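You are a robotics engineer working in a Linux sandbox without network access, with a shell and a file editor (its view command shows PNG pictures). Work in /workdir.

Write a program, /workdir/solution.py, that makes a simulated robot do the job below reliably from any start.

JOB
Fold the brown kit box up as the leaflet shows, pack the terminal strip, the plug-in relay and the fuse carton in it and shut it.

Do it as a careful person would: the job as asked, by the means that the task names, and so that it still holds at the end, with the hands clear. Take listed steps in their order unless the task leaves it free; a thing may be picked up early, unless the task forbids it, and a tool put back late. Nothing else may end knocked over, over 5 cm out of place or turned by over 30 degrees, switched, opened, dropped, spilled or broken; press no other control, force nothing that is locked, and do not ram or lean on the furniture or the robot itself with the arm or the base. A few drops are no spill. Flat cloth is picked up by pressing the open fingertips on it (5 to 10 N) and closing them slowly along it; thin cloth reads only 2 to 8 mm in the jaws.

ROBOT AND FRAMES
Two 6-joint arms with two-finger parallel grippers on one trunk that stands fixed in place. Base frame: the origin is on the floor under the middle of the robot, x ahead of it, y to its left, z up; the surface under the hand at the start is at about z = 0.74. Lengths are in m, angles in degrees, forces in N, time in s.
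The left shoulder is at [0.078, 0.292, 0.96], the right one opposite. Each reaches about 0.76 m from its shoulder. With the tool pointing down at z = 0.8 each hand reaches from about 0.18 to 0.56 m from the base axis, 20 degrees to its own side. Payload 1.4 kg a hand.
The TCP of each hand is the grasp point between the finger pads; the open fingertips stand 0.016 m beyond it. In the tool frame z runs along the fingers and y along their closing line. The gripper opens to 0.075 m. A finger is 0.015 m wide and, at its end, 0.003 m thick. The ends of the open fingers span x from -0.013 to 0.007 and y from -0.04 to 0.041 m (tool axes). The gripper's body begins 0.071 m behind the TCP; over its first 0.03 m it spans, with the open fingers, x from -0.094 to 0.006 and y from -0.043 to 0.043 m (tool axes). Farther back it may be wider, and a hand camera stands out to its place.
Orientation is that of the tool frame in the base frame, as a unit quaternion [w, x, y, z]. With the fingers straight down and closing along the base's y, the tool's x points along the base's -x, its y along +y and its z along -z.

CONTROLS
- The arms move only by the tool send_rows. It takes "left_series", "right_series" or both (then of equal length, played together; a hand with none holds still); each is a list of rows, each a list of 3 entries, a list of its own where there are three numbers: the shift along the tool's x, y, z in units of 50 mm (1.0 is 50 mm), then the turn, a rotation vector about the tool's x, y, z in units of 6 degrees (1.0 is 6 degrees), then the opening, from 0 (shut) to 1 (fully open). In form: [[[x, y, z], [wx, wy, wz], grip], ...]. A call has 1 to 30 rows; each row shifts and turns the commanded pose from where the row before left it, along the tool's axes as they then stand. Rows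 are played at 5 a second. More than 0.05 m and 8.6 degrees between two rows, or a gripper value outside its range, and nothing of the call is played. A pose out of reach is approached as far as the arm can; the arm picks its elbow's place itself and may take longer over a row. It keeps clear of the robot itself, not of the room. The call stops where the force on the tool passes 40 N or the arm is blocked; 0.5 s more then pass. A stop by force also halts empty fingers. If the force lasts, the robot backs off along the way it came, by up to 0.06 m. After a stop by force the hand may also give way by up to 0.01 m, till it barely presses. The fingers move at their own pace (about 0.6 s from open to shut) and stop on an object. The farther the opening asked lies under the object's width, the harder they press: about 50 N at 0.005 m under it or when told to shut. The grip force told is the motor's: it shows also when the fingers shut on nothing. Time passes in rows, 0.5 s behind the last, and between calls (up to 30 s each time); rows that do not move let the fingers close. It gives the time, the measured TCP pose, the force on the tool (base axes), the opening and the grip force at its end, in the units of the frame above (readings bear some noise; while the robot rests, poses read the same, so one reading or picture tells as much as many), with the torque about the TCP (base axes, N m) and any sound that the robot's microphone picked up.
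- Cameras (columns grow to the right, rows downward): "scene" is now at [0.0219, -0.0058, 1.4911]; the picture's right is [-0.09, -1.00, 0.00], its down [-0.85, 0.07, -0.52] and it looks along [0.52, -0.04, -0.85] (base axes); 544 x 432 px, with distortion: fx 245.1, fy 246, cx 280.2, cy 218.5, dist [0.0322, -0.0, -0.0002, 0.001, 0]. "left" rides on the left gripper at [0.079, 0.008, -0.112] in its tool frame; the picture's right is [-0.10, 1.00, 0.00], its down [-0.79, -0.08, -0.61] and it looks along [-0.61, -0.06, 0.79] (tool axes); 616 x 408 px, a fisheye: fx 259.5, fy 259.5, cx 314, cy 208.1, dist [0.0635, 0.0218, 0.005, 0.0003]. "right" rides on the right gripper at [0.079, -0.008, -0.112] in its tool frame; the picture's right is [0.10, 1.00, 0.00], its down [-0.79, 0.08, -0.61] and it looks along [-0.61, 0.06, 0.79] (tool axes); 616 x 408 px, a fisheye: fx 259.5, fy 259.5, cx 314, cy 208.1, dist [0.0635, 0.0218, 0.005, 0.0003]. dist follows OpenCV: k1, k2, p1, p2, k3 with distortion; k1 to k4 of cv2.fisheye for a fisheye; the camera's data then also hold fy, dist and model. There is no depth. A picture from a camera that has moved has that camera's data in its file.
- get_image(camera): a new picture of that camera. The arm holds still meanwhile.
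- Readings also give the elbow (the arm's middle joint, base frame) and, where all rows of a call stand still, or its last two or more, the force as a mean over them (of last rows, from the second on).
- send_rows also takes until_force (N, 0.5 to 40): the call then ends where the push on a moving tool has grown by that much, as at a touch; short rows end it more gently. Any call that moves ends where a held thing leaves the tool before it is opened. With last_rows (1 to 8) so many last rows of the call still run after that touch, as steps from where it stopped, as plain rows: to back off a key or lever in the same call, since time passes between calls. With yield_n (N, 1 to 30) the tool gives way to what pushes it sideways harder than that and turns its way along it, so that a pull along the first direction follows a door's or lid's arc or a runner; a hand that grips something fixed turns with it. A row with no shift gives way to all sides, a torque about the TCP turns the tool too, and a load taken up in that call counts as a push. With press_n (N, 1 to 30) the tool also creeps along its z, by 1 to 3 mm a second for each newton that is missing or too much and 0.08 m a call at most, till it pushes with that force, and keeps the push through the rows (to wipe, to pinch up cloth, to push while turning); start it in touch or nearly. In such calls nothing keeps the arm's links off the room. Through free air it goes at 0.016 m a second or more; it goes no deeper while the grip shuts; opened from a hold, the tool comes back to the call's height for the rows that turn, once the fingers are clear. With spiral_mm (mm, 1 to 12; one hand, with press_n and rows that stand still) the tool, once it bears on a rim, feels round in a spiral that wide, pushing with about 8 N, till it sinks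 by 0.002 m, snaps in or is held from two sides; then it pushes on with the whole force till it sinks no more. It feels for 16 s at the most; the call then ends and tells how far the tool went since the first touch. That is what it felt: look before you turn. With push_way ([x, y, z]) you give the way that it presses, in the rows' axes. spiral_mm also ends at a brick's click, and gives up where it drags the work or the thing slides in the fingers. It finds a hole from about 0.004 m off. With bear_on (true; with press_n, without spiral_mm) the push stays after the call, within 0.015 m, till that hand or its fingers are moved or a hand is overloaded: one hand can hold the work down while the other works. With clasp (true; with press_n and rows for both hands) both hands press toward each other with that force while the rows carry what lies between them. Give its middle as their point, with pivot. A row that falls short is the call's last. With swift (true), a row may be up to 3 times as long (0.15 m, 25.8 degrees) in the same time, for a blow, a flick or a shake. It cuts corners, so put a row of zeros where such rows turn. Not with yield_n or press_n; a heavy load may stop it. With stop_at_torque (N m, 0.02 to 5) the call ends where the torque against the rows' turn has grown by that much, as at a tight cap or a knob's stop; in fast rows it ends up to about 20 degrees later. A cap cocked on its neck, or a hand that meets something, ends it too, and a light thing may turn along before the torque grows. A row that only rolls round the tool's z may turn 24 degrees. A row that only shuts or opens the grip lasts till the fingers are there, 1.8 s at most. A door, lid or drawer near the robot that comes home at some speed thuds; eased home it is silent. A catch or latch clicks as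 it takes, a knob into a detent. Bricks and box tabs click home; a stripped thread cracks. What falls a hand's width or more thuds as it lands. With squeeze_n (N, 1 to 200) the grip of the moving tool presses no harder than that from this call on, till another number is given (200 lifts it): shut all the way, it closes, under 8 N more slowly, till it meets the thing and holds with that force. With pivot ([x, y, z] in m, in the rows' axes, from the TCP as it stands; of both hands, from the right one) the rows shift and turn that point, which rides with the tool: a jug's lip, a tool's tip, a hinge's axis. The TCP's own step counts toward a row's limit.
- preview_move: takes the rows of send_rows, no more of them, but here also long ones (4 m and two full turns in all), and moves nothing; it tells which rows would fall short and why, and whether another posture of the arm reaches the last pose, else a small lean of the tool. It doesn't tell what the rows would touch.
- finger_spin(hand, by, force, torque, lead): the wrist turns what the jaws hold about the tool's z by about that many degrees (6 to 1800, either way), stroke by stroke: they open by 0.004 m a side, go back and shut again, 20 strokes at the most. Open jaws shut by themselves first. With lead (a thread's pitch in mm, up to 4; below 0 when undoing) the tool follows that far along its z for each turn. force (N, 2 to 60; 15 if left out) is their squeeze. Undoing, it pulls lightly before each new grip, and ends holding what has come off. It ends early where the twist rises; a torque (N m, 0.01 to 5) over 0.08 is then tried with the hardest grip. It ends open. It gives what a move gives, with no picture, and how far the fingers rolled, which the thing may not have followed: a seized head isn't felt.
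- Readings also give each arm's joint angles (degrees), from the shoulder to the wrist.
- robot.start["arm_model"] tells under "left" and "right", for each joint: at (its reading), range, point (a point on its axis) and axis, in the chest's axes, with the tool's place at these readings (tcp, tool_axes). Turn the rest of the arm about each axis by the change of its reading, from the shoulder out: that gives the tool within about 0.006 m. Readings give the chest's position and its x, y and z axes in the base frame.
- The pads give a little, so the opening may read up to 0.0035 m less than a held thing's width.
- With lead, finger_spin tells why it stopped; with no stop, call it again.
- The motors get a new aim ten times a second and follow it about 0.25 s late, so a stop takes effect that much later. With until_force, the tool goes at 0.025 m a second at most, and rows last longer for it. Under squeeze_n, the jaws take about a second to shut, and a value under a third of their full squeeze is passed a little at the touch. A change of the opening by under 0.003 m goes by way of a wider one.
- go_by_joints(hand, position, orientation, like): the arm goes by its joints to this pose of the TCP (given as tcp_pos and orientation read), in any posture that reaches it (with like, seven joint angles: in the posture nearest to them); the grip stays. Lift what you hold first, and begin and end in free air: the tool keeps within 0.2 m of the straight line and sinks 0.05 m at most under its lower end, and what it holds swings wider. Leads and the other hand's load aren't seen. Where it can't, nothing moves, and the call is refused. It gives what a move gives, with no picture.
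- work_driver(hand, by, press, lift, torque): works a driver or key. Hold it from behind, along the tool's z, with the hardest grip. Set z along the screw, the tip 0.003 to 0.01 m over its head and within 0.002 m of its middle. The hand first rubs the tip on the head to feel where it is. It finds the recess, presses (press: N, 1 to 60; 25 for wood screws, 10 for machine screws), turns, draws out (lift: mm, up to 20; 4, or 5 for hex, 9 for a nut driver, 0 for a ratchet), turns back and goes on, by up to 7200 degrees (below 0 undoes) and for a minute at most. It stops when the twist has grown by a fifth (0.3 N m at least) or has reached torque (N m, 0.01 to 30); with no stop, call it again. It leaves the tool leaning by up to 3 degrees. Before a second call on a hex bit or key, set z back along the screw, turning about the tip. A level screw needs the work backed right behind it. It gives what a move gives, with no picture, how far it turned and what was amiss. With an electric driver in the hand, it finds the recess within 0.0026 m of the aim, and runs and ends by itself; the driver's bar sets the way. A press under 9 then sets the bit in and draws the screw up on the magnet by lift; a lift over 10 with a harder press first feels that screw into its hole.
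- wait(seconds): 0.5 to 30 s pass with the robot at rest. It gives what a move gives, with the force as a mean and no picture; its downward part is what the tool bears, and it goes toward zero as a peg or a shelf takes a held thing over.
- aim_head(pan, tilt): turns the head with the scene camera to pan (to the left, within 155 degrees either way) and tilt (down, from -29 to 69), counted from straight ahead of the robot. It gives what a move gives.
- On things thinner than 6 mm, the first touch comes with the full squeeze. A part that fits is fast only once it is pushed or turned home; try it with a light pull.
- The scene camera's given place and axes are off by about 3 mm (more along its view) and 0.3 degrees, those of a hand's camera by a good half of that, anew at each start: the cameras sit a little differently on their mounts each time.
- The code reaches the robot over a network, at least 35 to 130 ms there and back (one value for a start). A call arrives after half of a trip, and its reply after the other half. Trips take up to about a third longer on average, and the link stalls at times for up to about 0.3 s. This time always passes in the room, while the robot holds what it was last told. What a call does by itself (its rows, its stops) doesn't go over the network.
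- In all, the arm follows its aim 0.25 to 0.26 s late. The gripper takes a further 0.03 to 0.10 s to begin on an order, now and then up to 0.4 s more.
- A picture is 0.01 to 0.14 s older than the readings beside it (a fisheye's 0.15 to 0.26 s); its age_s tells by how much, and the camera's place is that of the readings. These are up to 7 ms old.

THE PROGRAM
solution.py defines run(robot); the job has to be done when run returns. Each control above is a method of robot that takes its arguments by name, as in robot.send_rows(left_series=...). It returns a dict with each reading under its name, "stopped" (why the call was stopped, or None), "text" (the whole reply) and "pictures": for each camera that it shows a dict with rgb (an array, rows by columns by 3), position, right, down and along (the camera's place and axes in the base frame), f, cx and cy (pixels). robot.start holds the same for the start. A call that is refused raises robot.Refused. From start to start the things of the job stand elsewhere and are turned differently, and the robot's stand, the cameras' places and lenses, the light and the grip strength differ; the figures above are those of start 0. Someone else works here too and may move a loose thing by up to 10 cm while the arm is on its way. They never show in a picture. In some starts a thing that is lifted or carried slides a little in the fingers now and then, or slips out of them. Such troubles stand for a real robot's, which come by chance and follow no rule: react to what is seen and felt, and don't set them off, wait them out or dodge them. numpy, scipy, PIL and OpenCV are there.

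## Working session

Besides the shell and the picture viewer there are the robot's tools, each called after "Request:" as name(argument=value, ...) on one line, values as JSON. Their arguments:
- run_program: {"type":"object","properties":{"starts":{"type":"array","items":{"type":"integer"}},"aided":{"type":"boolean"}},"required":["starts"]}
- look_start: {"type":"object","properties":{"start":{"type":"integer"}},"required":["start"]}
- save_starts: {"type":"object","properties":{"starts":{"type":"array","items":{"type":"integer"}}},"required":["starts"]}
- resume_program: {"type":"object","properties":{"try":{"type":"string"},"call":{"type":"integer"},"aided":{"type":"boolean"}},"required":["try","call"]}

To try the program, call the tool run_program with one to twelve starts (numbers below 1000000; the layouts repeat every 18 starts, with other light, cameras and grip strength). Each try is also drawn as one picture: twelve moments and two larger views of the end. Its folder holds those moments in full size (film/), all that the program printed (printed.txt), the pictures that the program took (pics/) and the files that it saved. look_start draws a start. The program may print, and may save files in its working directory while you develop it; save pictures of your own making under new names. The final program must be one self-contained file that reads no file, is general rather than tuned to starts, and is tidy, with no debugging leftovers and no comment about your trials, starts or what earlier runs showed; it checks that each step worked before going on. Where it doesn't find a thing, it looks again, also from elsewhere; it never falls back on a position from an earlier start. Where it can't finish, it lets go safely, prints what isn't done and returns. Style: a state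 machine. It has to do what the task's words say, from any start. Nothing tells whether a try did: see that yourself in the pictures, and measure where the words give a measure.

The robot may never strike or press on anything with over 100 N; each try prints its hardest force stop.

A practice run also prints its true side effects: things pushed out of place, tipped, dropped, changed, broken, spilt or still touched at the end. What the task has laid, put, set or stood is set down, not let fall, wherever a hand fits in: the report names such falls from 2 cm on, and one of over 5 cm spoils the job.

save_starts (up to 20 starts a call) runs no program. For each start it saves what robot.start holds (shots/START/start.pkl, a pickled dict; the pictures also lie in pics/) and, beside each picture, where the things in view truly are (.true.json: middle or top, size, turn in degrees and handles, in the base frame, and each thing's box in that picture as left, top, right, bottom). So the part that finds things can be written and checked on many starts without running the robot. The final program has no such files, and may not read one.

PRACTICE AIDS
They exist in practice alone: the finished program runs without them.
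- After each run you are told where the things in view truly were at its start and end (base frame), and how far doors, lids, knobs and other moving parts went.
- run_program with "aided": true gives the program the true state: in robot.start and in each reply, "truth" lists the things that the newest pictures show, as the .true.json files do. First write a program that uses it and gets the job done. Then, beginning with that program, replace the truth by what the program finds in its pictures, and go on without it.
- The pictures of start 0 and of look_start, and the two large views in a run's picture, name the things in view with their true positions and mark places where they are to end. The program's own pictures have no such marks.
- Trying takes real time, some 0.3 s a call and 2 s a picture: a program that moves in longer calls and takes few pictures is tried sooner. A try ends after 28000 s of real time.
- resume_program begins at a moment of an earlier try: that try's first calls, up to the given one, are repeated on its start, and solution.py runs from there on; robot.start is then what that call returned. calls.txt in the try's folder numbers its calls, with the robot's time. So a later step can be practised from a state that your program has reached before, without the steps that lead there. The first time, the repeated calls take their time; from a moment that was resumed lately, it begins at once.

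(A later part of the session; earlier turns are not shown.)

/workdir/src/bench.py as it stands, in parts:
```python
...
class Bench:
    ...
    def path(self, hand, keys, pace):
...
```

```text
truly, parts that move: brown kit box left lid wing turns from 90 (shut) to 0 (open) degrees: 0 at the start, 0 to 154.8 on the way, 92.4 at the end; brown kit box wall top turns from 90 (shut) to 0 (open) degrees: -0 at the start, -0 to 98.4 on the way, 81 at the end; brown kit box inner wall turns from 90 (shut) to 0 (open) degrees: 0 at the start, -0.7 to 106.1 on the way, 98.1 at the end; brown kit box right front ear turns from 90 (shut) to 0 (open) degrees: -0 at the start, -21.1 to 145.9 on the way, 89.6 at the end; brown kit box left back ear turns from 90 (shut) to 0 (open) degrees: 0 at the start, -25.1 to 155.8 on the way, 92.1 at the end; brown kit box front wall turns from 90 (shut) to 0 (open) degrees: -0 at the start, -0.2 to 90.7 on the way, 89.5 at the end; brown kit box lid turns from 90 (shut) to 0 (open) degrees: 0 at the start, -0.8 to 0.1 on the way, -0.8 at the end; brown kit box right side turns from 90 (shut) to 0 (open) degrees: 0 at the start, 0 to 143.6 on the way, 89.3 at the end
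Setback while raising the sides: the box is not where it was
Setback while raising the back wall: the box is not where it was
Setback while raising the back wall: the box is not where it was
Setback while raising the back wall: the box is not where it was
Setback while raising the back wall: the box is not where it was
Setback while raising the back wall: the box is not where it was
Setback while raising the back wall: the box is not where it was
Setback while raising the back wall: the box is not where it was
Setback while raising the back wall: the box is not where it was
Setback while raising the back wall: the box is not where it was
Setback while raising the back wall: the box is not where it was
Not done: raising the back wall; packing the parts; shutting the lid

start 79: the program ran to its end; ended at 1675 s after 907 calls; force stops 0; side effects: none; picture: runs/073_start79/film.png
truly, at the start (base frame, m): brown kit box middle [0.297, 0.098, 0.741], turned -180.0 degrees; terminal strip middle [0.465, 0.314, 0.75], turned 45.0 degrees; brown kit box inside top [0.297, 0.096, 0.743], turned -180.0 degrees; plug-in relay middle [0.253, 0.444, 0.75], turned -47.0 degrees; fuse carton middle [0.461, -0.225, 0.75], turned -154.0 degrees; brown kit box back wall middle [0.297, -0.008, 0.741], turned to -0.0 degrees (shut 90.0, open 0.0); brown kit box right back ear middle [0.182, -0.008, 0.741], turned to 0.0 degrees (shut 90.0, open 0.0); brown kit box lid middle [0.298, -0.109, 0.741], turned to 0.0 degrees (shut 90.0, open 0.0); brown kit box right side middle [0.181, 0.097, 0.741], turned to 0.0 degrees (shut 90.0, open 0.0); brown kit box inner wall middle [0.296, 0.258, 0.741], turned to 0.0 degrees (shut 90.0, open 0.0); brown kit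 box wall top middle [0.296, 0.231, 0.741], turned to -0.0 degrees (shut 90.0, open 0.0); brown kit box right lid wing middle [0.192, -0.112, 0.741], turned to 0.0 degrees (shut 90.0, open 0.0); brown kit box left back ear middle [0.413, -0.007, 0.741], turned to 0.0 degrees (shut 90.0, open 0.0); brown kit box front wall middle [0.296, 0.203, 0.741], turned to -0.0 degrees (shut 90.0, open 0.0); brown kit box left side middle [0.413, 0.098, 0.741], turned to 0.0 degrees (shut 90.0, open 0.0); brown kit box right front ear middle [0.181, 0.205, 0.741], turned to -0.0 degrees (shut 90.0, open 0.0)
truly, at the end (base frame, m): brown kit box middle [0.412, 0.041, 0.741], turned 178.0 degrees; brown kit box inside top [0.412, 0.04, 0.743], turned 178.0 degrees; brown kit box wall top middle [0.415, 0.12, 0.79], turned to 80.3 degrees (shut 90.0, open 0.0); brown kit box front wall middle [0.415, 0.123, 0.766], turned to 89.5 degrees (shut 90.0, open 0.0); brown kit box inner wall middle [0.415, 0.116, 0.767], turned to 98.7 degrees (shut 90.0, open 0.0); brown kit box right side middle [0.321, 0.044, 0.766], turned to 89.7 degrees (shut 90.0, open 0.0); brown kit box right lid wing middle [0.327, 0.039, 0.768], turned to 96.5 degrees (shut 90.0, open 0.0); brown kit box right back ear middle [0.345, -0.035, 0.766], turned to 89.4 degrees (shut 90.0, open 0.0); brown kit box lid middle [0.412, 0.034, 0.786], turned to 94.9 degrees (shut 90.0, open 0.0); brown kit box back wall middle [0.409, -0.041, 0.766], turned to 87.6 degrees (shut 90.0, open 0.0)
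truly, parts that move: brown kit box back wall turns from 90 (shut) to 0 (open) degrees: -0 at the start, -1.1 to 90.7 on the way, 87.6 at the end; brown kit box right back ear turns from 90 (shut) to 0 (open) degrees: 0 at the start, -27.9 to 158.2 on the way, 89.4 at the end; brown kit box lid turns from 90 (shut) to 0 (open) degrees: 0 at the start, -0.9 to 94.9 on the way, 94.9 at the end; brown kit box right side turns from 90 (shut) to 0 (open) degrees: 0 at the start, 0 to 146.7 on the way, 89.7 at the end; brown kit box inner wall turns from 90 (shut) to 0 (open) degrees: 0 at the start, 0 to 100.6 on the way, 98.7 at the end; brown kit box wall top turns from 90 (shut) to 0 (open) degrees: -0 at the start, -0 to 96.8 on the way, 80.3 at the end; brown kit box right lid wing turns from 90 (shut) to 0 (open) degrees: 0 at the start, 0 to 161.1 on the way, 96.5 at the end; brown kit box left back ear turns from 90 (shut) to 0 (open) degrees: 0 at the start, -27.8 to 151.4 on the way, 89.6 at the end
Setback while packing the parts: stopped in row 3 (left hand): the held thing left the tool; the commanded pose is now the measured one
The box is folded, packed and shut.

start 82: the program ran to its end; ended at 1869 s after 1005 calls; force stops 0; side effects: none; picture: runs/073_start82/film.png
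truly, at the start (base frame, m): brown kit box middle [0.315, 0.099, 0.741], turned 170.0 degrees; terminal strip middle [0.416, 0.386, 0.75], turned 76.0 degrees; brown kit box inside top [0.315, 0.097, 0.743], turned 170.0 degrees; plug-in relay middle [0.239, 0.372, 0.75], turned 78.0 degrees; fuse carton middle [0.456, -0.353, 0.75], turned -102.0 degrees; brown kit box back wall middle [0.296, -0.005, 0.741], turned to -0.0 degrees (shut 90.0, open 0.0); brown kit box lid middle [0.279, -0.104, 0.741], turned to 0.0 degrees (shut 90.0, open 0.0); brown kit box right back ear middle [0.183, 0.016, 0.741], turned to 0.0 degrees (shut 90.0, open 0.0); brown kit box right lid wing middle [0.174, -0.088, 0.741], turned to 0.0 degrees (shut 90.0, open 0.0); brown kit box left back ear middle [0.41, -0.025, 0.741], turned to 0.0 degrees (shut 90.0, open 0.0); brown kit box left lid wing middle [0.382, -0.126, 0.741], turned to 0.0 degrees (shut 90.0, open 0.0); brown kit box right side middle [0.201, 0.119, 0.741], turned to 0.0 degrees (shut 90.0, open 0.0); brown kit box inner wall middle [0.343, 0.257, 0.741], turned to 0.0 degrees (shut 90.0, open 0.0); brown kit box right front ear middle [0.22, 0.225, 0.741], turned to -0.0 degrees (shut 90.0, open 0.0); brown kit box lid flap middle [0.262, -0.199, 0.741], turned to 0.0 degrees (shut 90.0, open 0.0); brown kit box wall top middle [0.339, 0.23, 0.741], turned to -0.0 degrees (shut 90.0, open 0.0)
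truly, at the end (base frame, m): brown kit box middle [0.42, 0.081, 0.741], turned 178.0 degrees; brown kit box inside top [0.42, 0.079, 0.743], turned 178.0 degrees; brown kit box wall top middle [0.422, 0.159, 0.79], turned to 80.6 degrees (shut 90.0, open 0.0); brown kit box front wall middle [0.422, 0.162, 0.766], turned to 89.5 degrees (shut 90.0, open 0.0); brown kit box inner wall middle [0.422, 0.155, 0.767], turned to 98.4 degrees (shut 90.0, open 0.0); brown kit box right side middle [0.328, 0.084, 0.766], turned to 89.7 degrees (shut 90.0, open 0.0); brown kit box right lid wing middle [0.334, 0.079, 0.768], turned to 95.5 degrees (shut 90.0, open 0.0); brown kit box lid middle [0.419, 0.074, 0.786], turned to 94.9 degrees (shut 90.0, open 0.0)
truly, parts that move: brown kit box back wall turns from 90 (shut) to 0 (open) degrees: -0 at the start, -0.9 to 90.7 on the way, 87.5 at the end; brown kit box lid turns from 90 (shut) to 0 (open) degrees: 0 at the start, -0.7 to 94.9 on the way, 94.9 at the end; brown kit box right back ear turns from 90 (shut) to 0 (open) degrees: 0 at the start, -25 to 158 on the way, 89.4 at the end; brown kit box right lid wing turns from 90 (shut) to 0 (open) degrees: 0 at the start, 0 to 160.5 on the way, 95.5 at the end; brown kit box left back ear turns from 90 (shut) to 0 (open) degrees: 0 at the start, -27.8 to 152.2 on the way, 89.4 at the end; brown kit box left lid wing turns from 90 (shut) to 0 (open) degrees: 0 at the start, 0 to 151.6 on the way, 90.3 at the end; brown kit box right side turns from 90 (shut) to 0 (open) degrees: 0 at the start, 0 to 145.1 on the way, 89.7 at the end; brown kit box inner wall turns from 90 (shut) to 0 (open) degrees: 0 at the start, 0 to 104.8 on the way, 98.4 at the end
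Setback while shutting the lid: the box is not where it was
The box is folded, packed and shut.

start 86: the program ran to its end; ended at 1843 s after 999 calls; force stops 1, the hardest at 40 N; side effects: none; picture: runs/073_start86/film.png
truly, at the start (base frame, m): brown kit box middle [0.471, -0.021, 0.741], turned 178.0 degrees; terminal strip middle [0.563, 0.293, 0.75], turned 98.0 degrees; brown kit box inside top [0.471, -0.023, 0.743], turned 178.0 degrees; plug-in relay middle [0.332, 0.194, 0.75], turned -84.0 degrees; fuse carton middle [0.509, -0.415, 0.75], turned -130.0 degrees; brown kit box right front ear middle [0.359, 0.09, 0.741], turned to -0.0 degrees (shut 90.0, open 0.0); brown kit box right back ear middle [0.353, -0.123, 0.741], turned to 0.0 degrees (shut 90.0, open 0.0); brown kit box inner wall middle [0.476, 0.139, 0.741], turned to 0.0 degrees (shut 90.0, open 0.0); brown kit box right lid wing middle [0.36, -0.227, 0.741], turned to 0.0 degrees (shut 90.0, open 0.0); brown kit box wall top middle [0.475, 0.112, 0.741], turned to -0.0 degrees (shut 90.0, open 0.0); brown kit box front wall middle [0.475, 0.085, 0.741], turned to -0.0 degrees (shut 90.0, open 0.0); brown kit box right side middle [0.356, -0.018, 0.741], turned to 0.0 degrees (shut 90.0, open 0.0); brown kit box back wall middle [0.468, -0.127, 0.741], turned to -0.0 degrees (shut 90.0, open 0.0); brown kit box lid middle [0.465, -0.227, 0.741], turned to 0.0 degrees (shut 90.0, open 0.0); brown kit box lid flap middle [0.462, -0.323, 0.741], turned to 0.0 degrees (shut 90.0, open 0.0); brown kit box left front ear middle [0.59, 0.083, 0.741], turned to -0.0 degrees (shut 90.0, open 0.0)
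truly, at the end (base frame, m): brown kit box middle [0.412, 0.063, 0.741], turned 179.0 degrees; brown kit box inside top [0.412, 0.062, 0.743], turned 179.0 degrees; brown kit box wall top middle [0.414, 0.142, 0.79], turned to 82.7 degrees (shut 90.0, open 0.0); brown kit box front wall middle [0.414, 0.145, 0.766], turned to 89.5 degrees (shut 90.0, open 0.0); brown kit box inner wall middle [0.414, 0.138, 0.767], turned to 97.4 degrees (shut 90.0, open 0.0); brown kit box lid flap middle [0.413, 0.134, 0.765], turned to 84.1 degrees (shut 90.0, open 0.0); brown kit box right side middle [0.32, 0.065, 0.766], turned to 89.6 degrees (shut 90.0, open 0.0); brown kit box right lid wing middle [0.327, 0.061, 0.768], turned to 96.0 degrees (shut 90.0, open 0.0); brown kit box lid middle [0.412, 0.056, 0.787], turned to 94.4 degrees (shut 90.0, open 0.0); brown kit box right back ear middle [0.346, -0.013, 0.766], turned to 90.1 degrees (shut 90.0, open 0.0)
truly, parts that move: brown kit box right front ear turns from 90 (shut) to 0 (open) degrees: -0 at the start, -27.9 to 146.2 on the way, 89.6 at the end; brown kit box right back ear turns from 90 (shut) to 0 (open) degrees: 0 at the start, -27.9 to 158.1 on the way, 90.1 at the end; brown kit box inner wall turns from 90 (shut) to 0 (open) degrees: 0 at the start, 0 to 103.4 on the way, 97.4 at the end; brown kit box right lid wing turns from 90 (shut) to 0 (open) degrees: 0 at the start, 0 to 160.4 on the way, 96 at the end; brown kit box wall top turns from 90 (shut) to 0 (open) degrees: -0 at the start, -0 to 97.1 on the way, 82.7 at the end; brown kit box front wall turns from 90 (shut) to 0 (open) degrees: -0 at the start, -0.1 to 90.6 on the way, 89.5 at the end; brown kit box right side turns from 90 (shut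) to 0 (open) degrees: 0 at the start, 0 to 146.5 on the way, 89.6 at the end; brown kit box back wall turns from 90 (shut) to 0 (open) degrees: -0 at the start, -1.4 to 90.7 on the way, 87.6 at the end
Setback while raising the sides: stopped in row 3 (left hand): the force on the tool passed its limit at 40 N (the readings are from after the stop); the commanded pose is now the measured one
The box is folded, packed and shut.
```

```bash
cd /workdir; ls runs/073_start70 runs/073_start70/film; ls runs/073_start70/pics | tail -50 | tr '\n' ' '; echo; tail -130 runs/073_start77/calls.txt | head -5; ls runs/073_start77/pics | grep png | tail -80 | tr '\n' ' '
```

```text
runs/073_start70:
calls.txt
film
film.png
pics
printed.txt
solution.py

runs/073_start70/film:
00_0s.png
01_52s.png
02_104s.png
03_163s.png
04_253s.png
05_404s.png
06_654s.png
07_809s.png
08_995s.png
09_1230s.png
10_1529s.png
11_1845s.png
798_right.json 798_right.png 802_right.json 802_right.png 808_right.json 808_right.png 815_left.json 815_left.png 831_left.json 831_left.png 834_left.json 834_left.png 841_left.json 841_left.png 848_right.json 848_right.png 858_left.json 858_left.png 861_left.json 861_left.png 869_left.json 869_left.png 875_left.json 875_left.png 884_left.json 884_left.png 900_left.json 900_left.png 905_left.json 905_left.png 911_left.json 911_left.png 928_scene.json 928_scene.png 931_left.json 931_left.png 936_left.json 936_left.png 940_left.json 940_left.png 951_left.json 951_left.png 967_left.json 967_left.png 976_right.json 976_right.png 979_right.json 979_right.png 994_right.json 994_right.png 
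986 1849.8 s send_rows
987 1854.2 s send_rows
988 1857.1 s send_rows
989 1858.2 s aim_head
990 1859.2 s wait
490_right.png 499_right.png 502_right.png 509_left.png 516_left.png 519_left.png 522_left.png 531_left.png 534_left.png 540_right.png 551_left.png 571_left.png 574_left.png 579_right.png 592_left.png 614_left.png 619_left.png 623_right.png 626_left.png 635_left.png 640_right.png 651_right.png 654_right.png 658_right.png 665_right.png 668_right.png 671_right.png 680_right.png 683_right.png 687_right.png 695_right.png 698_right.png 704_right.png 715_right.png 718_right.png 722_right.png 731_right.png 734_right.png 738_right.png 750_right.png 753_right.png 757_right.png 767_right.png 770_right.png 774_right.png 787_right.png 790_right.png 796_right.png 804_right.png 807_right.png 810_right.png 817_right.png 821_right.png 827_right.png 835_right.png 838_right.png 847_right.png 856_left.png 873_left.png 876_left.png 882_right.png 889_left.png 900_scene.png 903_left.png 906_left.png 910_right.png 915_left.png 926_scene.png 929_left.png 932_left.png 937_right.png 947_left.png 958_scene.png 961_left.png 964_left.png 969_right.png 979_left.png 990_scene.png 993_left.png 996_left.png 
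```

View /workdir/runs/073_start70/film.png

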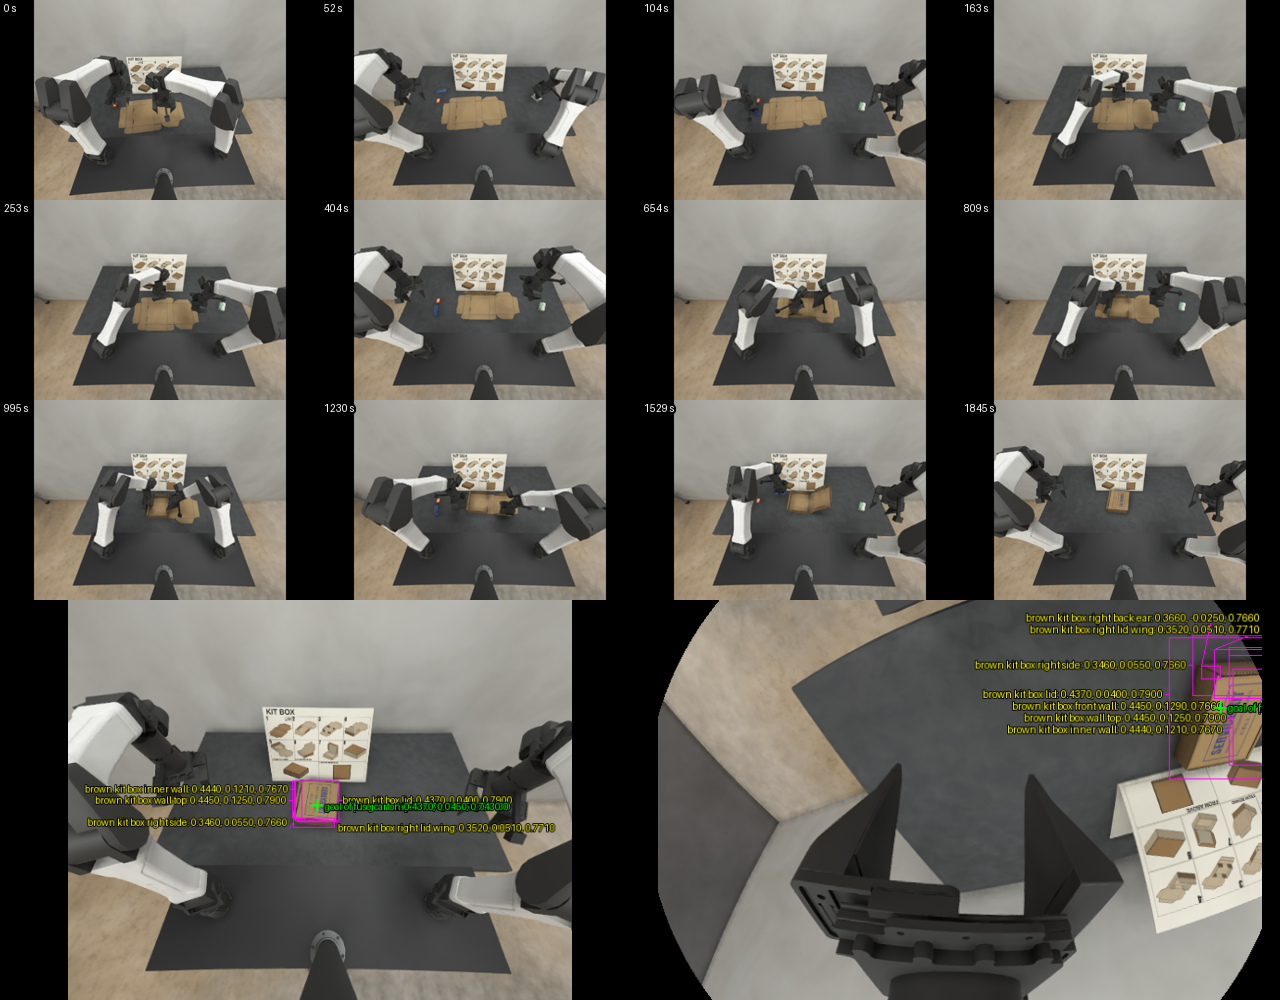

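```bash
cd /workdir; python3 - <<'EOF'
import glob,cv2,numpy as np,os
T=[]
for s in (81,85,70,71,72,73,74,76,79,82,86):
    F=sorted([f for f in glob.glob(f'runs/073_start{s}/pics/*.png') if 'scene' not in f],key=lambda f:int(os.path.basename(f).split('_')[0]))
    best=None
    for f in F[-22:]:
        im=cv2.imread(f); h=cv2.cvtColor(im,cv2.COLOR_BGR2HSV)
        blue=((h[...,0]>100)&(h[...,0]<125)&(h[...,1]>120)&(h[...,2]>35)).sum(); org=((h[...,0]<11)&(h[...,1]>150)&(h[...,2]>80)).sum()
        if blue>500 and org>250: best=f
    im=cv2.imread(best or F[-12]); im=cv2.resize(im[:340,90:530],None,fx=.85,fy=.85); cv2.putText(im,f'{s}:{os.path.basename(best or "none")}',(4,18),0,.6,(255,255,255),2); T.append(im)
T.append(np.zeros_like(T[0])); cv2.imwrite('w/p.png',np.vstack([np.hstack(T[i:i+4]) for i in (0,4,8)]))
T=[]
for n in '873_left 876_left 882_right 889_left 900_scene 903_left 906_left 910_right 915_left'.split():
    im=cv2.imread(f'runs/073_start77/pics/{n}.png'); im=cv2.resize(im,(555,368)); cv2.putText(im,n,(4,18),0,.6,(255,255,255),2); T.append(im)
cv2.imwrite('w/q.png',np.vstack([np.hstack(T[i:i+3]) for i in (0,3,6)]))
EOF
sed -n 845,920p runs/073_start77/calls.txt | cut -c1-60 | tr '\n' ';'; cat src/world.py
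```

```text
845 1600.8 s send_rows;846 1601.9 s wait;847 1602.0 s get_image;848 1603.8 s send_rows;849 1605.7 s send_rows;850 1607.5 s send_rows;851 1608.5 s wait;852 1608.6 s get_image;853 1610.4 s send_rows;854 1612.0 s send_rows;855 1613.6 s send_rows;856 1615.2 s send_rows;857 1616.8 s send_rows;858 1618.4 s send_rows;859 1622.8 s send_rows;860 1625.7 s send_rows;861 1626.8 s aim_head;862 1627.8 s wait;863 1627.9 s get_image;864 1638.1 s send_rows;865 1639.2 s wait;866 1639.2 s get_image;867 1642.8 s send_rows;868 1643.9 s wait;869 1644.0 s get_image;870 1648.6 s send_rows;871 1652.0 s send_rows;872 1653.1 s send_rows;873 1654.1 s wait;874 1654.2 s get_image;875 1656.2 s send_rows;876 1657.1 s send_rows;877 1658.1 s send_rows;878 1659.9 s send_rows;879 1661.7 s send_rows;880 1662.7 s send_rows;881 1663.7 s send_rows;882 1664.7 s send_rows;883 1665.8 s wait;884 1665.9 s get_image;885 1667.5 s send_rows;886 1669.1 s send_rows;887 1670.7 s send_rows;888 1672.3 s send_rows;889 1673.9 s send_rows;890 1675.6 s send_rows;891 1680.0 s send_rows;892 1682.8 s send_rows;893 1683.9 s aim_head;894 1685.0 s wait;895 1685.1 s get_image;896 1694.6 s send_rows;897 1695.7 s wait;898 1695.8 s get_image;899 1699.6 s send_rows;900 1700.7 s wait;901 1700.8 s get_image;902 1705.7 s send_rows;903 1709.1 s send_rows;904 1710.1 s send_rows;905 1711.2 s wait;906 1711.3 s get_image;907 1713.2 s send_rows;908 1714.2 s send_rows;909 1715.2 s send_rows;910 1716.2 s send_rows;911 1717.2 s send_rows;912 1719.0 s send_rows;913 1720.7 s send_rows;914 1721.6 s send_rows;915 1722.7 s wait;916 1722.8 s get_image;917 1724.5 s send_rows;918 1726.1 s send_rows;919 1727.7 s send_rows;920 1729.3 s send_rows;# ---------------------------------------------------------------- what is known of the box, the arms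 and the cameras

TABLE_Z = 740.0
HANDS = ("left", "right")
BOX, HEAD = slice(0, 3), slice(3, 9)
OFFSET = {"left": slice(9, 15), "right": slice(15, 21)}
PLAY = {"left": slice(21, 27), "right": slice(27, 33)}
MOUNT = {"left": slice(33, 36), "right": slice(36, 39)}
CREASE = {name: 39 + i for i, name in enumerate(CREASES)}
PLAY_SPREAD = np.array([0.25, 0.2, 0.3, 0.35, 0.3, 0.3])


class World:
    """A Kalman filter over the box's place, its crease angles and the errors of the arms and cameras."""

    def __init__(self, start):
        self.chains = {hand: Chain(start, hand) for hand in HANDS}
        self.mounts = {hand: inverse(read_pose(start, hand)) @ Picture(start["pictures"][hand]).pose for hand in HANDS}
        self.x = np.zeros(39 + len(CREASES))
        spread = np.full(len(self.x), 0.05)
        spread[HEAD] = [0.3, 0.3, 0.3, 4, 4, 5]
        for hand in HANDS:
            spread[OFFSET[hand]] = [0.8, 1.0, 1.5, 2.5, 2.5, 2.5]
            spread[PLAY[hand]] = PLAY_SPREAD
            spread[MOUNT[hand]] = [1.0, 1.0, 0.5]
        self.cov = np.diag(spread ** 2)

    def reset(self, index, value, spread):
        self.x[index] = value
        self.cov[index, :] = self.cov[:, index] = 0
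        k = np.arange(len(self.x))[index]
        self.cov[k, k] = np.square(spread)

    def loosen(self, shift, yaw):
        """Allow for the box having moved."""
        self.cov[BOX, BOX] += np.diag(np.square([shift, shift, yaw]))

    def felt_level(self, hand, error):
        """Learn from fingertips that seemed to lie too high by so much as they touched: their camera sits farther back."""
        mount = self.x[MOUNT[hand]]
        mount[2] = np.clip(mount[2] - 0.5 * error, -5, 5)

    def expect(self, name, angle, spread=0.05):
        self.reset(CREASE[name], angle, spread)

    def assume(self, angles, spread=0.05):
        for name, angle in angles.items():
            self.expect(name, angle, spread)

    def angle(self, name):
        return self.x[CREASE[name]]

    def angles(self, x=None):
        return {name: (self.x if x is None else x)[i] for name, i in CREASE.items()}

    def box(self, x=None):
        a, b, yaw = (self.x if x is None else x)[BOX]
        return frame(turn(Z, yaw), (a, b, TABLE_Z))

    def offset(self, hand, x=None):
        """How far an arm's joints truly stand from their readings."""
        x = self.x if x is None else x
        return x[OFFSET[hand]] + x[PLAY[hand]]

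    def error(self, hand, q, x=None):
        """The rigid map from the pose that is read at joint angles q to the true pose."""
        chain = self.chains[hand]
        return chain.links(q + self.offset(hand, x))[2] @ inverse(chain.links(q)[2])

    def tool(self, hand, reply, x=None):
        return self.error(hand, np.array(reply[hand + "_joint angles"])[JOINTS], x) @ read_pose(reply, hand)

    def eye(self, camera, picture, reply, x=None):
        """A camera's true pose in the base frame."""
        x = self.x if x is None else x
        if camera == "scene":
            return picture.pose @ frame(from_rotvec(x[HEAD][:3]), x[HEAD][3:])
        q = np.array(reply[camera + "_joint angles"])[JOINTS]
        return self.error(camera, q, x) @ shifted(picture.pose, read_pose(reply, camera)[:3, :3] @ x[MOUNT[camera]])

    def hide_arms(self, camera, picture, reply):
        eye = self.eye(camera, picture, reply)
        blot(picture, eye, [TRUNK], 1)
        for hand in HANDS:
            parts = hand_parts(1000 * reply[hand + "_finger_gap"])
            if hand == camera:
                blot(picture, self.mounts[hand], parts, 4)
                continue
            tool = self.tool(hand, reply)
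            joints = self.chains[hand].links(np.array(reply[hand + "_joint angles"])[JOINTS])[0]
            cube = box_points(*[(-30, 30)] * 3)
            parts = [apply(tool, part) for part in parts + CAMERA_PARTS]
            parts += [np.vstack([a + cube, b + cube]) for a, b in zip(joints[1:4], joints[2:5])]
            blot(picture, eye, parts, 3)

    def measure(self, views, guesses):
        """Set some creases to the guess that the views bear out best, and refine it."""
        support = lambda guess: sum(view.support({**self.angles(), **guess}) for view in views)
        best = max(guesses, key=support)
        for span in (6, 2) if len(best) > 1 else (3,):
            for name in list(best):
                best = max(({**best, name: best[name] + span * step} for step in sorted(np.linspace(-1, 1, 9), key=abs)), key=support)
        self.assume(best, 0.8)

    def track(self, camera, picture, reply, reaches=(12, 8, 5, 3, 3), skip=()):
        """Fit the state to a picture's edges, but for the panels that ride on the creases to skip.
        Gives the share of the model's edges that it found."""
        if camera != "scene":
            self.reset(PLAY[camera], 0, PLAY_SPREAD)
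        own = [HEAD] if camera == "scene" else [OFFSET[camera], PLAY[camera], MOUNT[camera]]
        rigid = np.concatenate([np.arange(len(self.x))[s] for s in [BOX] + own])
        prior = np.linalg.inv(self.cov)
        x = self.x.copy()
        for reach in reaches:
            eye = inverse(self.box(x)) @ self.eye(camera, picture, reply, x)
            edges = visible_edges(picture, eye, self.angles(x))
            normals, offsets, strengths, seen = find_edges(picture, eye, edges, reach)
            seen &= ~riding(skip)[EDGE_PANEL[edges["k"]]]
            k = seen & (strengths > 6)
            points, offsets, panel = edges["points"][k], offsets[k], EDGE_PANEL[edges["k"][k]]
            local = apply(inverse(eye), points)
            slope = np.stack([np.sum((picture.pixels(local + 0.1 * a) - picture.pixels(local)) * normals[k], 1) * 10 for a in np.eye(3)], 1)
            J = np.zeros((len(points), len(x)))
            for i in rigid:
                y = x.copy()
                y[i] += 0.01
                moved = apply(inverse(self.eye(camera, picture, reply, y)) @ self.box(y), points)
                J[:, i] = np.sum((moved - local) * slope, 1) * 100
            for name, i in CREASE.items():
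                parent, (u, v), axis, _ = PANELS[name]
                F = edges["frames"][parent]
                motion = np.radians(np.cross(F[:3, :3] @ axis, points - apply(F, [u, v, CARD / 2]))) @ eye[:3, :3]
                J[:, i] = np.sum(motion * slope, 1) * CARRIES[name][panel]
            step = np.zeros(len(x))
            for _ in range(6):
                misses = offsets - J @ step
                weights = 1 / (1 + (4 * misses / reach) ** 2) / (0.5 * reach) ** 2
                information = J.T @ (J * weights[:, None]) + prior
                step = np.linalg.solve(information, J.T @ (weights * offsets) + prior @ (self.x - x))
            x += step
        self.x, self.cov = x, np.linalg.inv(information)
        return np.sum(abs(misses) < 1.2) / max(seen.sum(), 1)
```

View /workdir/w/p.png

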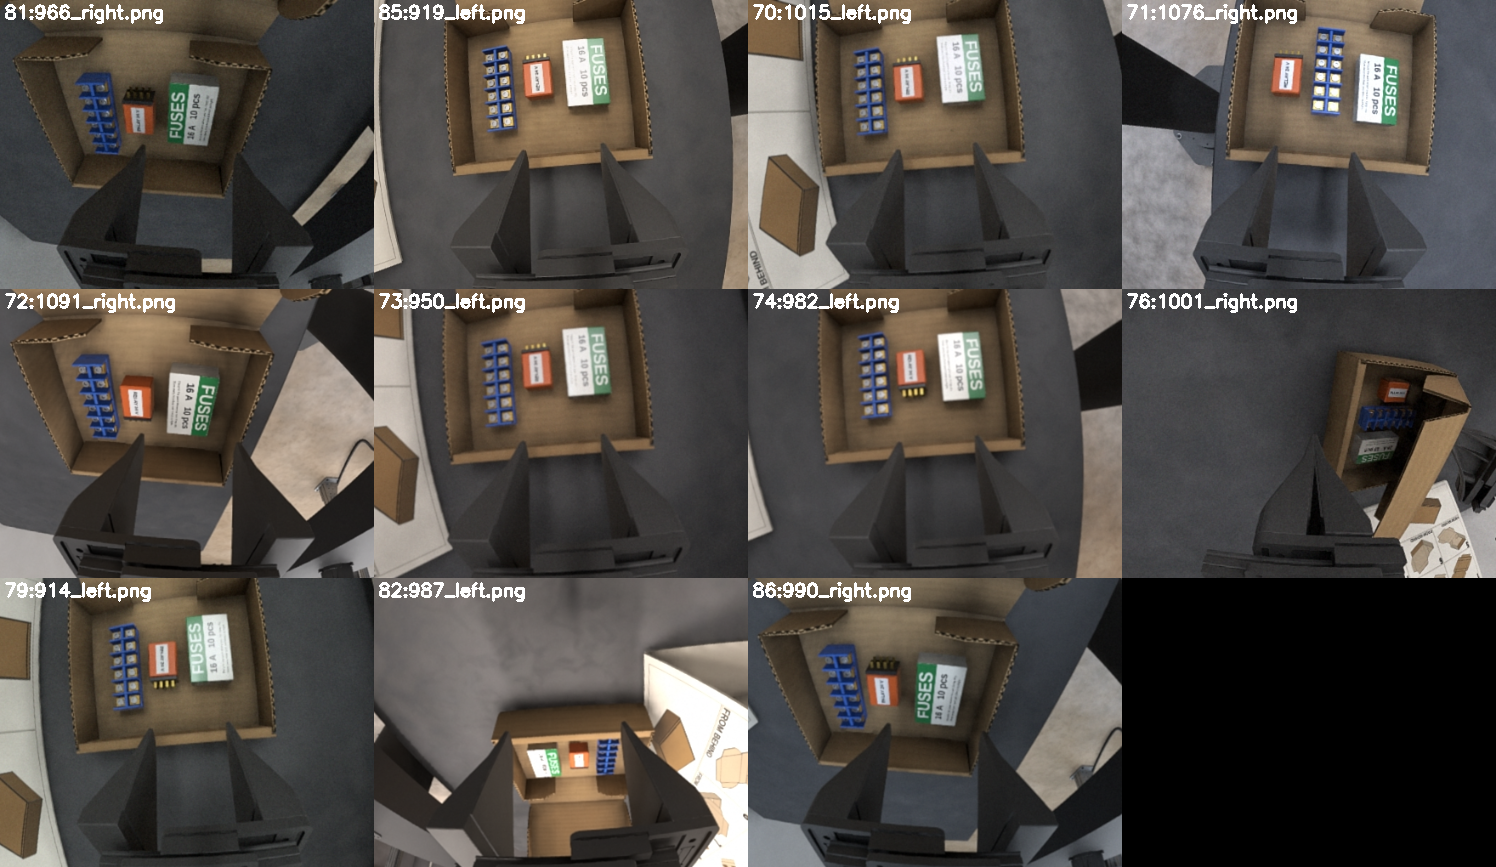

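View /workdir/w/q.png

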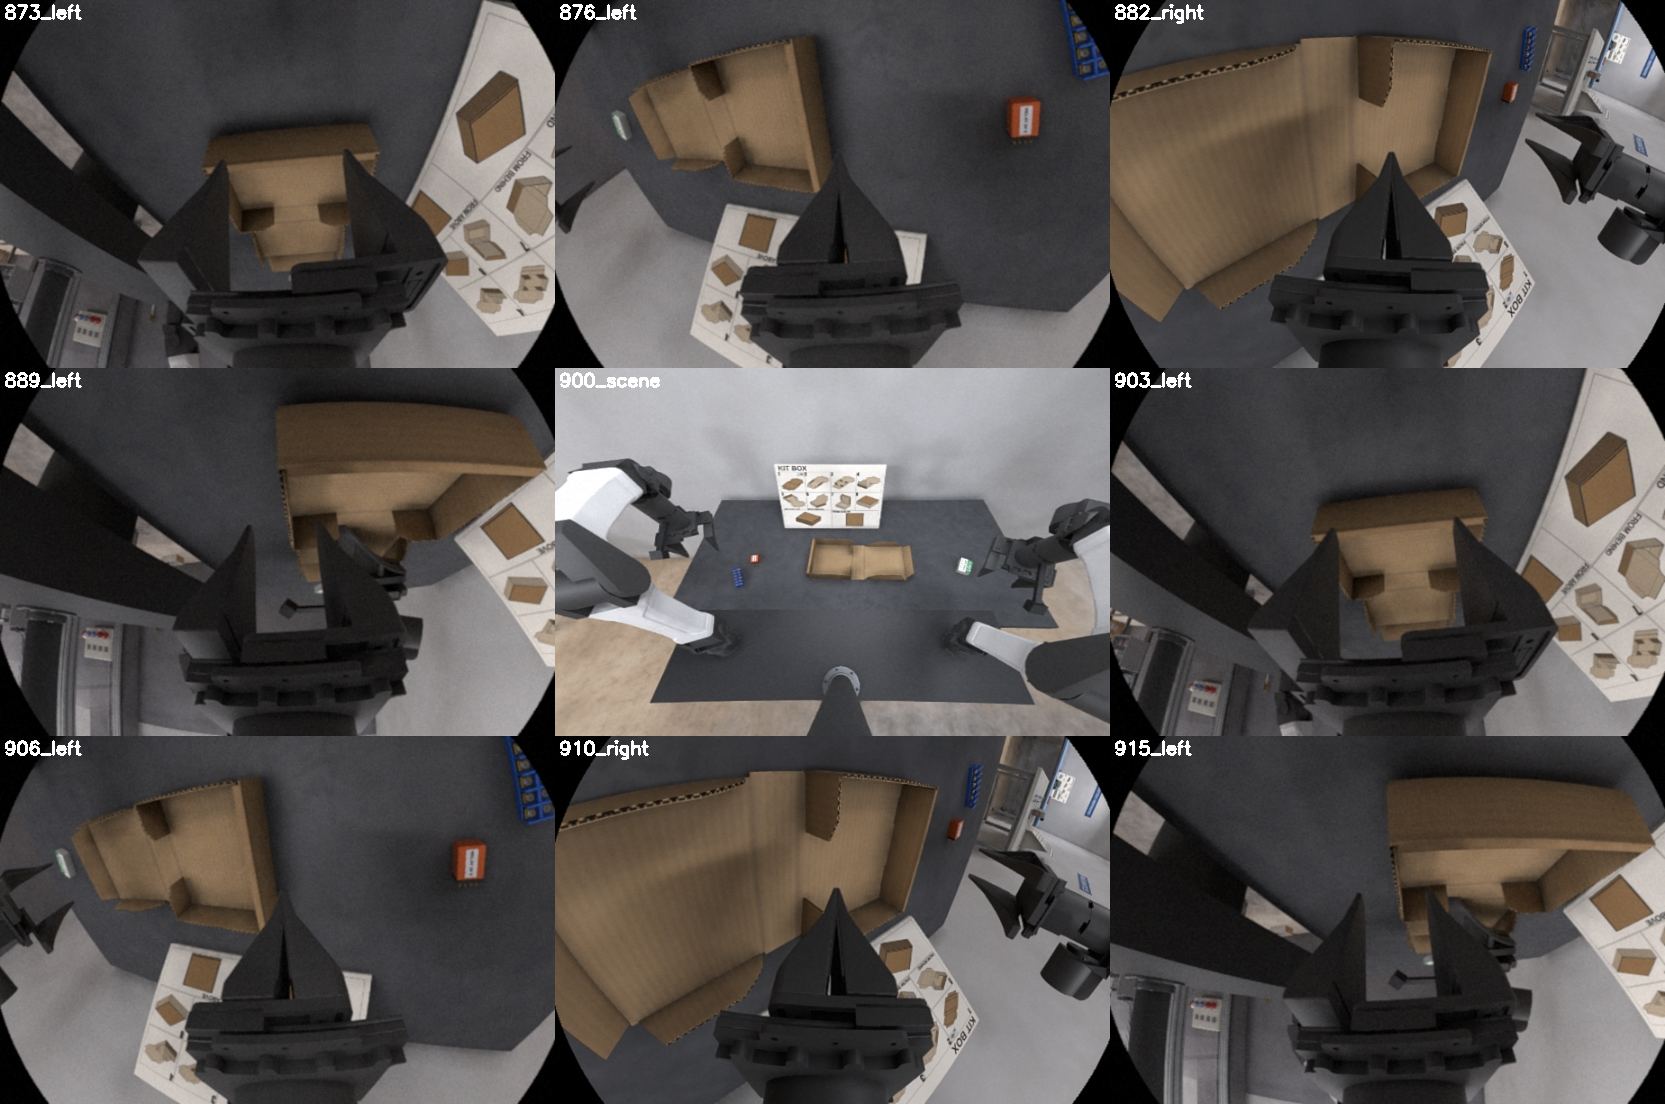

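```bash
cd /workdir; for s in 56 62 66 67 69; do python3 w/calls.py 072_start$s 100 900 q | grep -a -B4 "passed its limit" | cut -c1-215; echo; done
```

```text
(no output)
```

```bash
cd /workdir; cat w/calls.py; for s in 55 58 60 61 65; do python3 w/calls.py 072_start$s 100 400 q | grep -a "clamp<raise_p" | head -6 | cut -c1-185; echo; done
```

```text
import pickle,sys,glob,numpy as np
np.set_printoptions(suppress=True, linewidth=250, precision=1)
d=sorted(glob.glob('/workdir/runs/'+sys.argv[1]+'*'))[-1];C=pickle.load(open(d+'/calls.pkl','rb'));a,b=int(sys.argv[2]),int(sys.argv[3]);opt=sys.argv[4] if len(sys.argv)>4 else ''
last=None;told={}
f=lambda v,p=0:','.join(f'{x:.{p}f}' for x in v)
for c in C:
    if a<=c['n']<=b and (c['where'][0]!='wait' or c['where'][1]!='picture'):
        out=''
        for h in('left','right'):
            r=c[h]
            if last and np.allclose(r['qcmd'],last[h]['qcmd'],atol=1e-3) and r['gapcmd']==last[h]['gapcmd'] and not (opt.count('a') or c['where'][0]=='wait' and r['load'][:3].any()): continue
            tip=np.r_[r['load'][3:] if r['load'][3:].any() else [0,0,16],1];B=np.linalg.inv(c['box']);m=np.array([c['near'] or 1,1,1])
            at=(B@r['tool']@tip)[:3]*m;aim=(B@r['aim']@tip)[:3]*m
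            out+=f" {h[0]} [{f(at)}] off[{f(at-aim)}] g{r['gap']:.0f}/{r['grip']:.0f} F[{f(B[:3,:3]@np.array(r['force'])*m)}]"
            if 'q' in opt: out+=f" q[{f(r['q'])}] dq[{f(r['q']-r['qaim'],1)}] c[{f(r['qcmd']-r['qaim'],1)}]"
        ch={k:round(v) for k,v in c['true'].items() if abs(v-told.get(k,0))>1.5};told.update(ch)
        print(f"#{c['n']} {'<'.join(w[:7] for w in c['where'][:2] if w!='go')}{out}",' '.join(f'{k}={v}' for k,v in ch.items()),c['heard'] or '',(c['stop'] or '')[:50])
    last=c
#170 clamp<raise_p l [-146,-24,26] off[-3,5,5] g4/51 F[0,2,7] q[38,47,136,-65,101,-68] dq[-0.1,-0.7,-0.3,0.0,-1.0,0.7] c[0.1,1.3,0.7,2.2,-0.2,-0.0]   
#172 clamp<raise_p l [-95,-27,37] off[-4,3,4] g2/51 F[3,-2,2] q[25,49,77,38,71,-62] dq[0.1,-0.3,-0.2,-0.6,-0.1,0.2] c[-0.2,1.0,-0.2,0.7,-0.4,-0.4]   
#173 clamp<raise_p l [-101,-32,73] off[0,-2,-2] g45/0 F[0,-1,-2] q[25,44,77,45,71,-61] dq[-0.2,0.5,-0.5,0.6,-0.2,0.0] c[0.1,-0.7,-0.4,0.5,0.2,0.3]   
#205 clamp<raise_p l [91,-28,41] off[-6,2,2] g2/51 F[2,-1,3] q[41,19,129,11,78,-46] dq[0.1,-0.4,0.3,-1.6,1.0,0.4] c[-0.1,0.8,-0.0,0.9,-0.2,-0.2]   
#207 clamp<raise_p l [106,-27,37] off[-12,3,8] g2/51 F[0,-3,10] q[49,14,143,-9,91,-43] dq[-0.2,-0.6,-0.2,-1.7,1.6,-0.8] c[0.4,0.5,0.7,0.3,0.2,0.2]   
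#208 clamp<raise_p l [132,-31,76] off[-0,-1,1] g45/0 F[0,0,-2] q[49,4,138,8,89,-42] dq[-0.0,-0.3,0.4,-0.3,0.2,-0.1] c[-0.1,-0.9,-0.4,0.2,-0.3,0.2]   

#186 clamp<raise_p r [-86,-30,36] off[3,-0,1] g6/12 F[-2,1,2] q[31,33,107,25,78,-57] dq[-0.1,-0.1,-0.2,0.8,-0.6,0.6] c[0.1,-0.7,1.0,0.3,0.5,0.4]   
#188 clamp<raise_p r [-101,-30,33] off[11,-0,3] g2/54 F[4,-1,2] q[25,56,68,65,66,-62] dq[0.1,-0.3,0.3,2.0,-1.0,0.6] c[-0.2,0.7,0.0,-0.1,-0.2,-0.3]   
#189 clamp<raise_p r [-127,-30,76] off[-1,-0,0] g45/0 F[0,-0,-1] q[25,51,64,71,67,-63] dq[-0.1,0.1,-0.2,0.1,0.1,0.1] c[-0.2,-1.2,-0.1,0.1,0.5,-0.2]   
#202 clamp<raise_p r [-155,-26,12] off[4,0,-4] g2/54 F[2,0,7] q[39,48,135,-62,106,-68] dq[-0.0,-0.5,0.4,1.2,-0.8,1.7] c[0.1,1.4,1.0,1.9,-0.1,0.3]   
#203 clamp<raise_p   
#205 clamp<raise_p r [-87,-32,20] off[4,-2,-4] g2/54 F[4,-2,-0] q[26,50,81,38,76,-62] dq[0.1,0.0,0.9,-0.3,0.2,0.1] c[-0.2,1.1,-0.6,0.6,-0.2,-0.1]   

#153 clamp<raise_p l [-144,-29,22] off[-0,4,2] g3/59 F[2,-1,6] q[38,46,137,-63,99,-75] dq[0.1,-0.8,-0.3,1.1,-0.6,1.2] c[0.3,1.5,0.5,2.3,0.0,0.1]   
#155 clamp<raise_p l [-92,-29,33] off[-1,1,2] g2/59 F[3,-1,1] q[26,50,77,41,72,-70] dq[0.0,-0.3,0.3,-0.5,-0.2,-0.1] c[-0.2,1.2,-0.5,0.8,-0.3,-0.3]   
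#156 clamp<raise_p l [-101,-30,73] off[0,-0,-2] g45/0 F[1,-0,-0] q[27,45,77,47,73,-70] dq[0.0,0.4,-0.4,0.4,0.2,-0.2] c[0.3,-0.7,-0.7,0.5,0.4,0.1]   
#201 clamp<raise_p l [87,-26,40] off[-6,4,3] g2/51 F[1,-1,1] q[39,21,125,20,74,-56] dq[0.0,-0.4,-0.0,-1.3,0.2,-0.0] c[-0.1,0.9,-0.3,0.9,-0.2,-0.2]   
#203 clamp<raise_p l [103,-25,37] off[-12,5,7] g2/51 F[2,-1,9] q[48,13,144,-6,88,-52] dq[-0.2,-0.4,-0.4,-1.7,1.1,-0.8] c[0.1,0.7,0.6,0.2,0.1,0.2]   
#204 clamp<raise_p l [130,-31,77] off[-0,-1,1] g45/0 F[-0,-1,-1] q[48,3,139,11,87,-52] dq[-0.0,-0.3,0.1,0.2,0.2,-0.1] c[-0.1,-0.7,-0.6,0.5,-0.4,0.1]   

#151 clamp<raise_p l [-84,-33,35] off[5,-3,-1] g8/13 F[-3,0,1] q[30,34,105,28,74,-60] dq[-0.6,0.0,0.1,1.1,-1.3,0.2] c[0.1,-0.1,0.5,0.4,0.3,0.3]   
#153 clamp<raise_p l [-104,-32,28] off[8,-2,-2] g7/6 F[4,-1,1] q[25,58,65,66,65,-64] dq[0.2,-0.1,1.0,0.5,-0.2,0.5] c[-0.1,1.3,-0.4,-0.2,-0.2,-0.2]   
#154 clamp<raise_p l [-125,-31,75] off[2,-1,-1] g45/0 F[-1,0,-2] q[25,53,62,73,65,-65] dq[-0.1,-0.6,1.3,-0.7,-0.2,-0.3] c[-0.1,-0.7,-0.5,0.1,0.2,-0.1]   
#171 clamp<raise_p l [-159,-30,14] off[2,1,-2] g3/35 F[1,-0,6] q[36,45,134,-54,98,-70] dq[-0.9,-3.5,-0.9,8.4,-2.7,3.1] c[-0.6,-1.3,-0.5,9.1,-1.7,1.7]   
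#172 clamp<raise_p l [-159,-30,13] off[3,1,-3] g3/35 F[1,-0,6] q[37,48,135,-61,100,-71] dq[-0.1,-0.3,0.1,1.0,-0.8,1.9] c[0.1,1.7,0.5,2.2,-0.1,0.3]   
#174 clamp<raise_p l [-88,-31,20] off[3,-1,-4] g2/31 F[4,-1,1] q[25,51,78,41,73,-66] dq[-0.0,0.3,0.4,-0.1,-0.2,-0.1] c[-0.1,1.4,-0.9,0.6,-0.2,-0.1]   

#174 clamp<raise_p l [-82,-29,39] off[7,1,4] g2/54 F[0,-0,4] q[31,33,106,25,74,-55] dq[-0.0,-0.2,-0.9,2.8,-1.4,0.4] c[0.1,-0.4,0.6,0.2,0.4,0.2]   
#176 clamp<raise_p l [-104,-30,35] off[8,0,5] g2/54 F[6,-2,2] q[25,56,66,63,63,-60] dq[-0.0,0.0,-0.7,2.5,-1.2,0.5] c[-0.3,1.2,-0.9,0.0,-0.1,-0.4]   
#177 clamp<raise_p l [-128,-29,77] off[-2,1,2] g45/0 F[1,-1,-2] q[25,51,64,68,64,-60] dq[-0.0,-0.2,-0.0,-0.2,-0.2,-0.2] c[0.1,-1.0,-1.1,0.2,0.3,-0.4]   
#196 clamp<raise_p l [-156,-28,13] off[3,1,-3] g3/54 F[1,-0,8] q[38,48,134,-63,102,-66] dq[-0.1,-0.7,0.1,1.8,-1.1,1.7] c[0.2,1.6,0.7,2.1,-0.1,-0.1]   
#198 clamp<raise_p l [-86,-31,20] off[5,-1,-4] g2/54 F[4,-2,1] q[25,51,78,38,73,-60] dq[0.2,0.3,0.2,0.5,0.1,-0.0] c[-0.3,1.2,-0.8,1.1,-0.4,-0.6]   
#199 clamp<raise_p l [-102,-29,76] off[-0,1,1] g45/0 F[1,-1,-1] q[26,44,77,44,73,-59] dq[-0.0,0.1,-0.5,0.4,-0.2,-0.1] c[0.2,-1.0,-1.0,0.9,-0.5,0.3]   
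```

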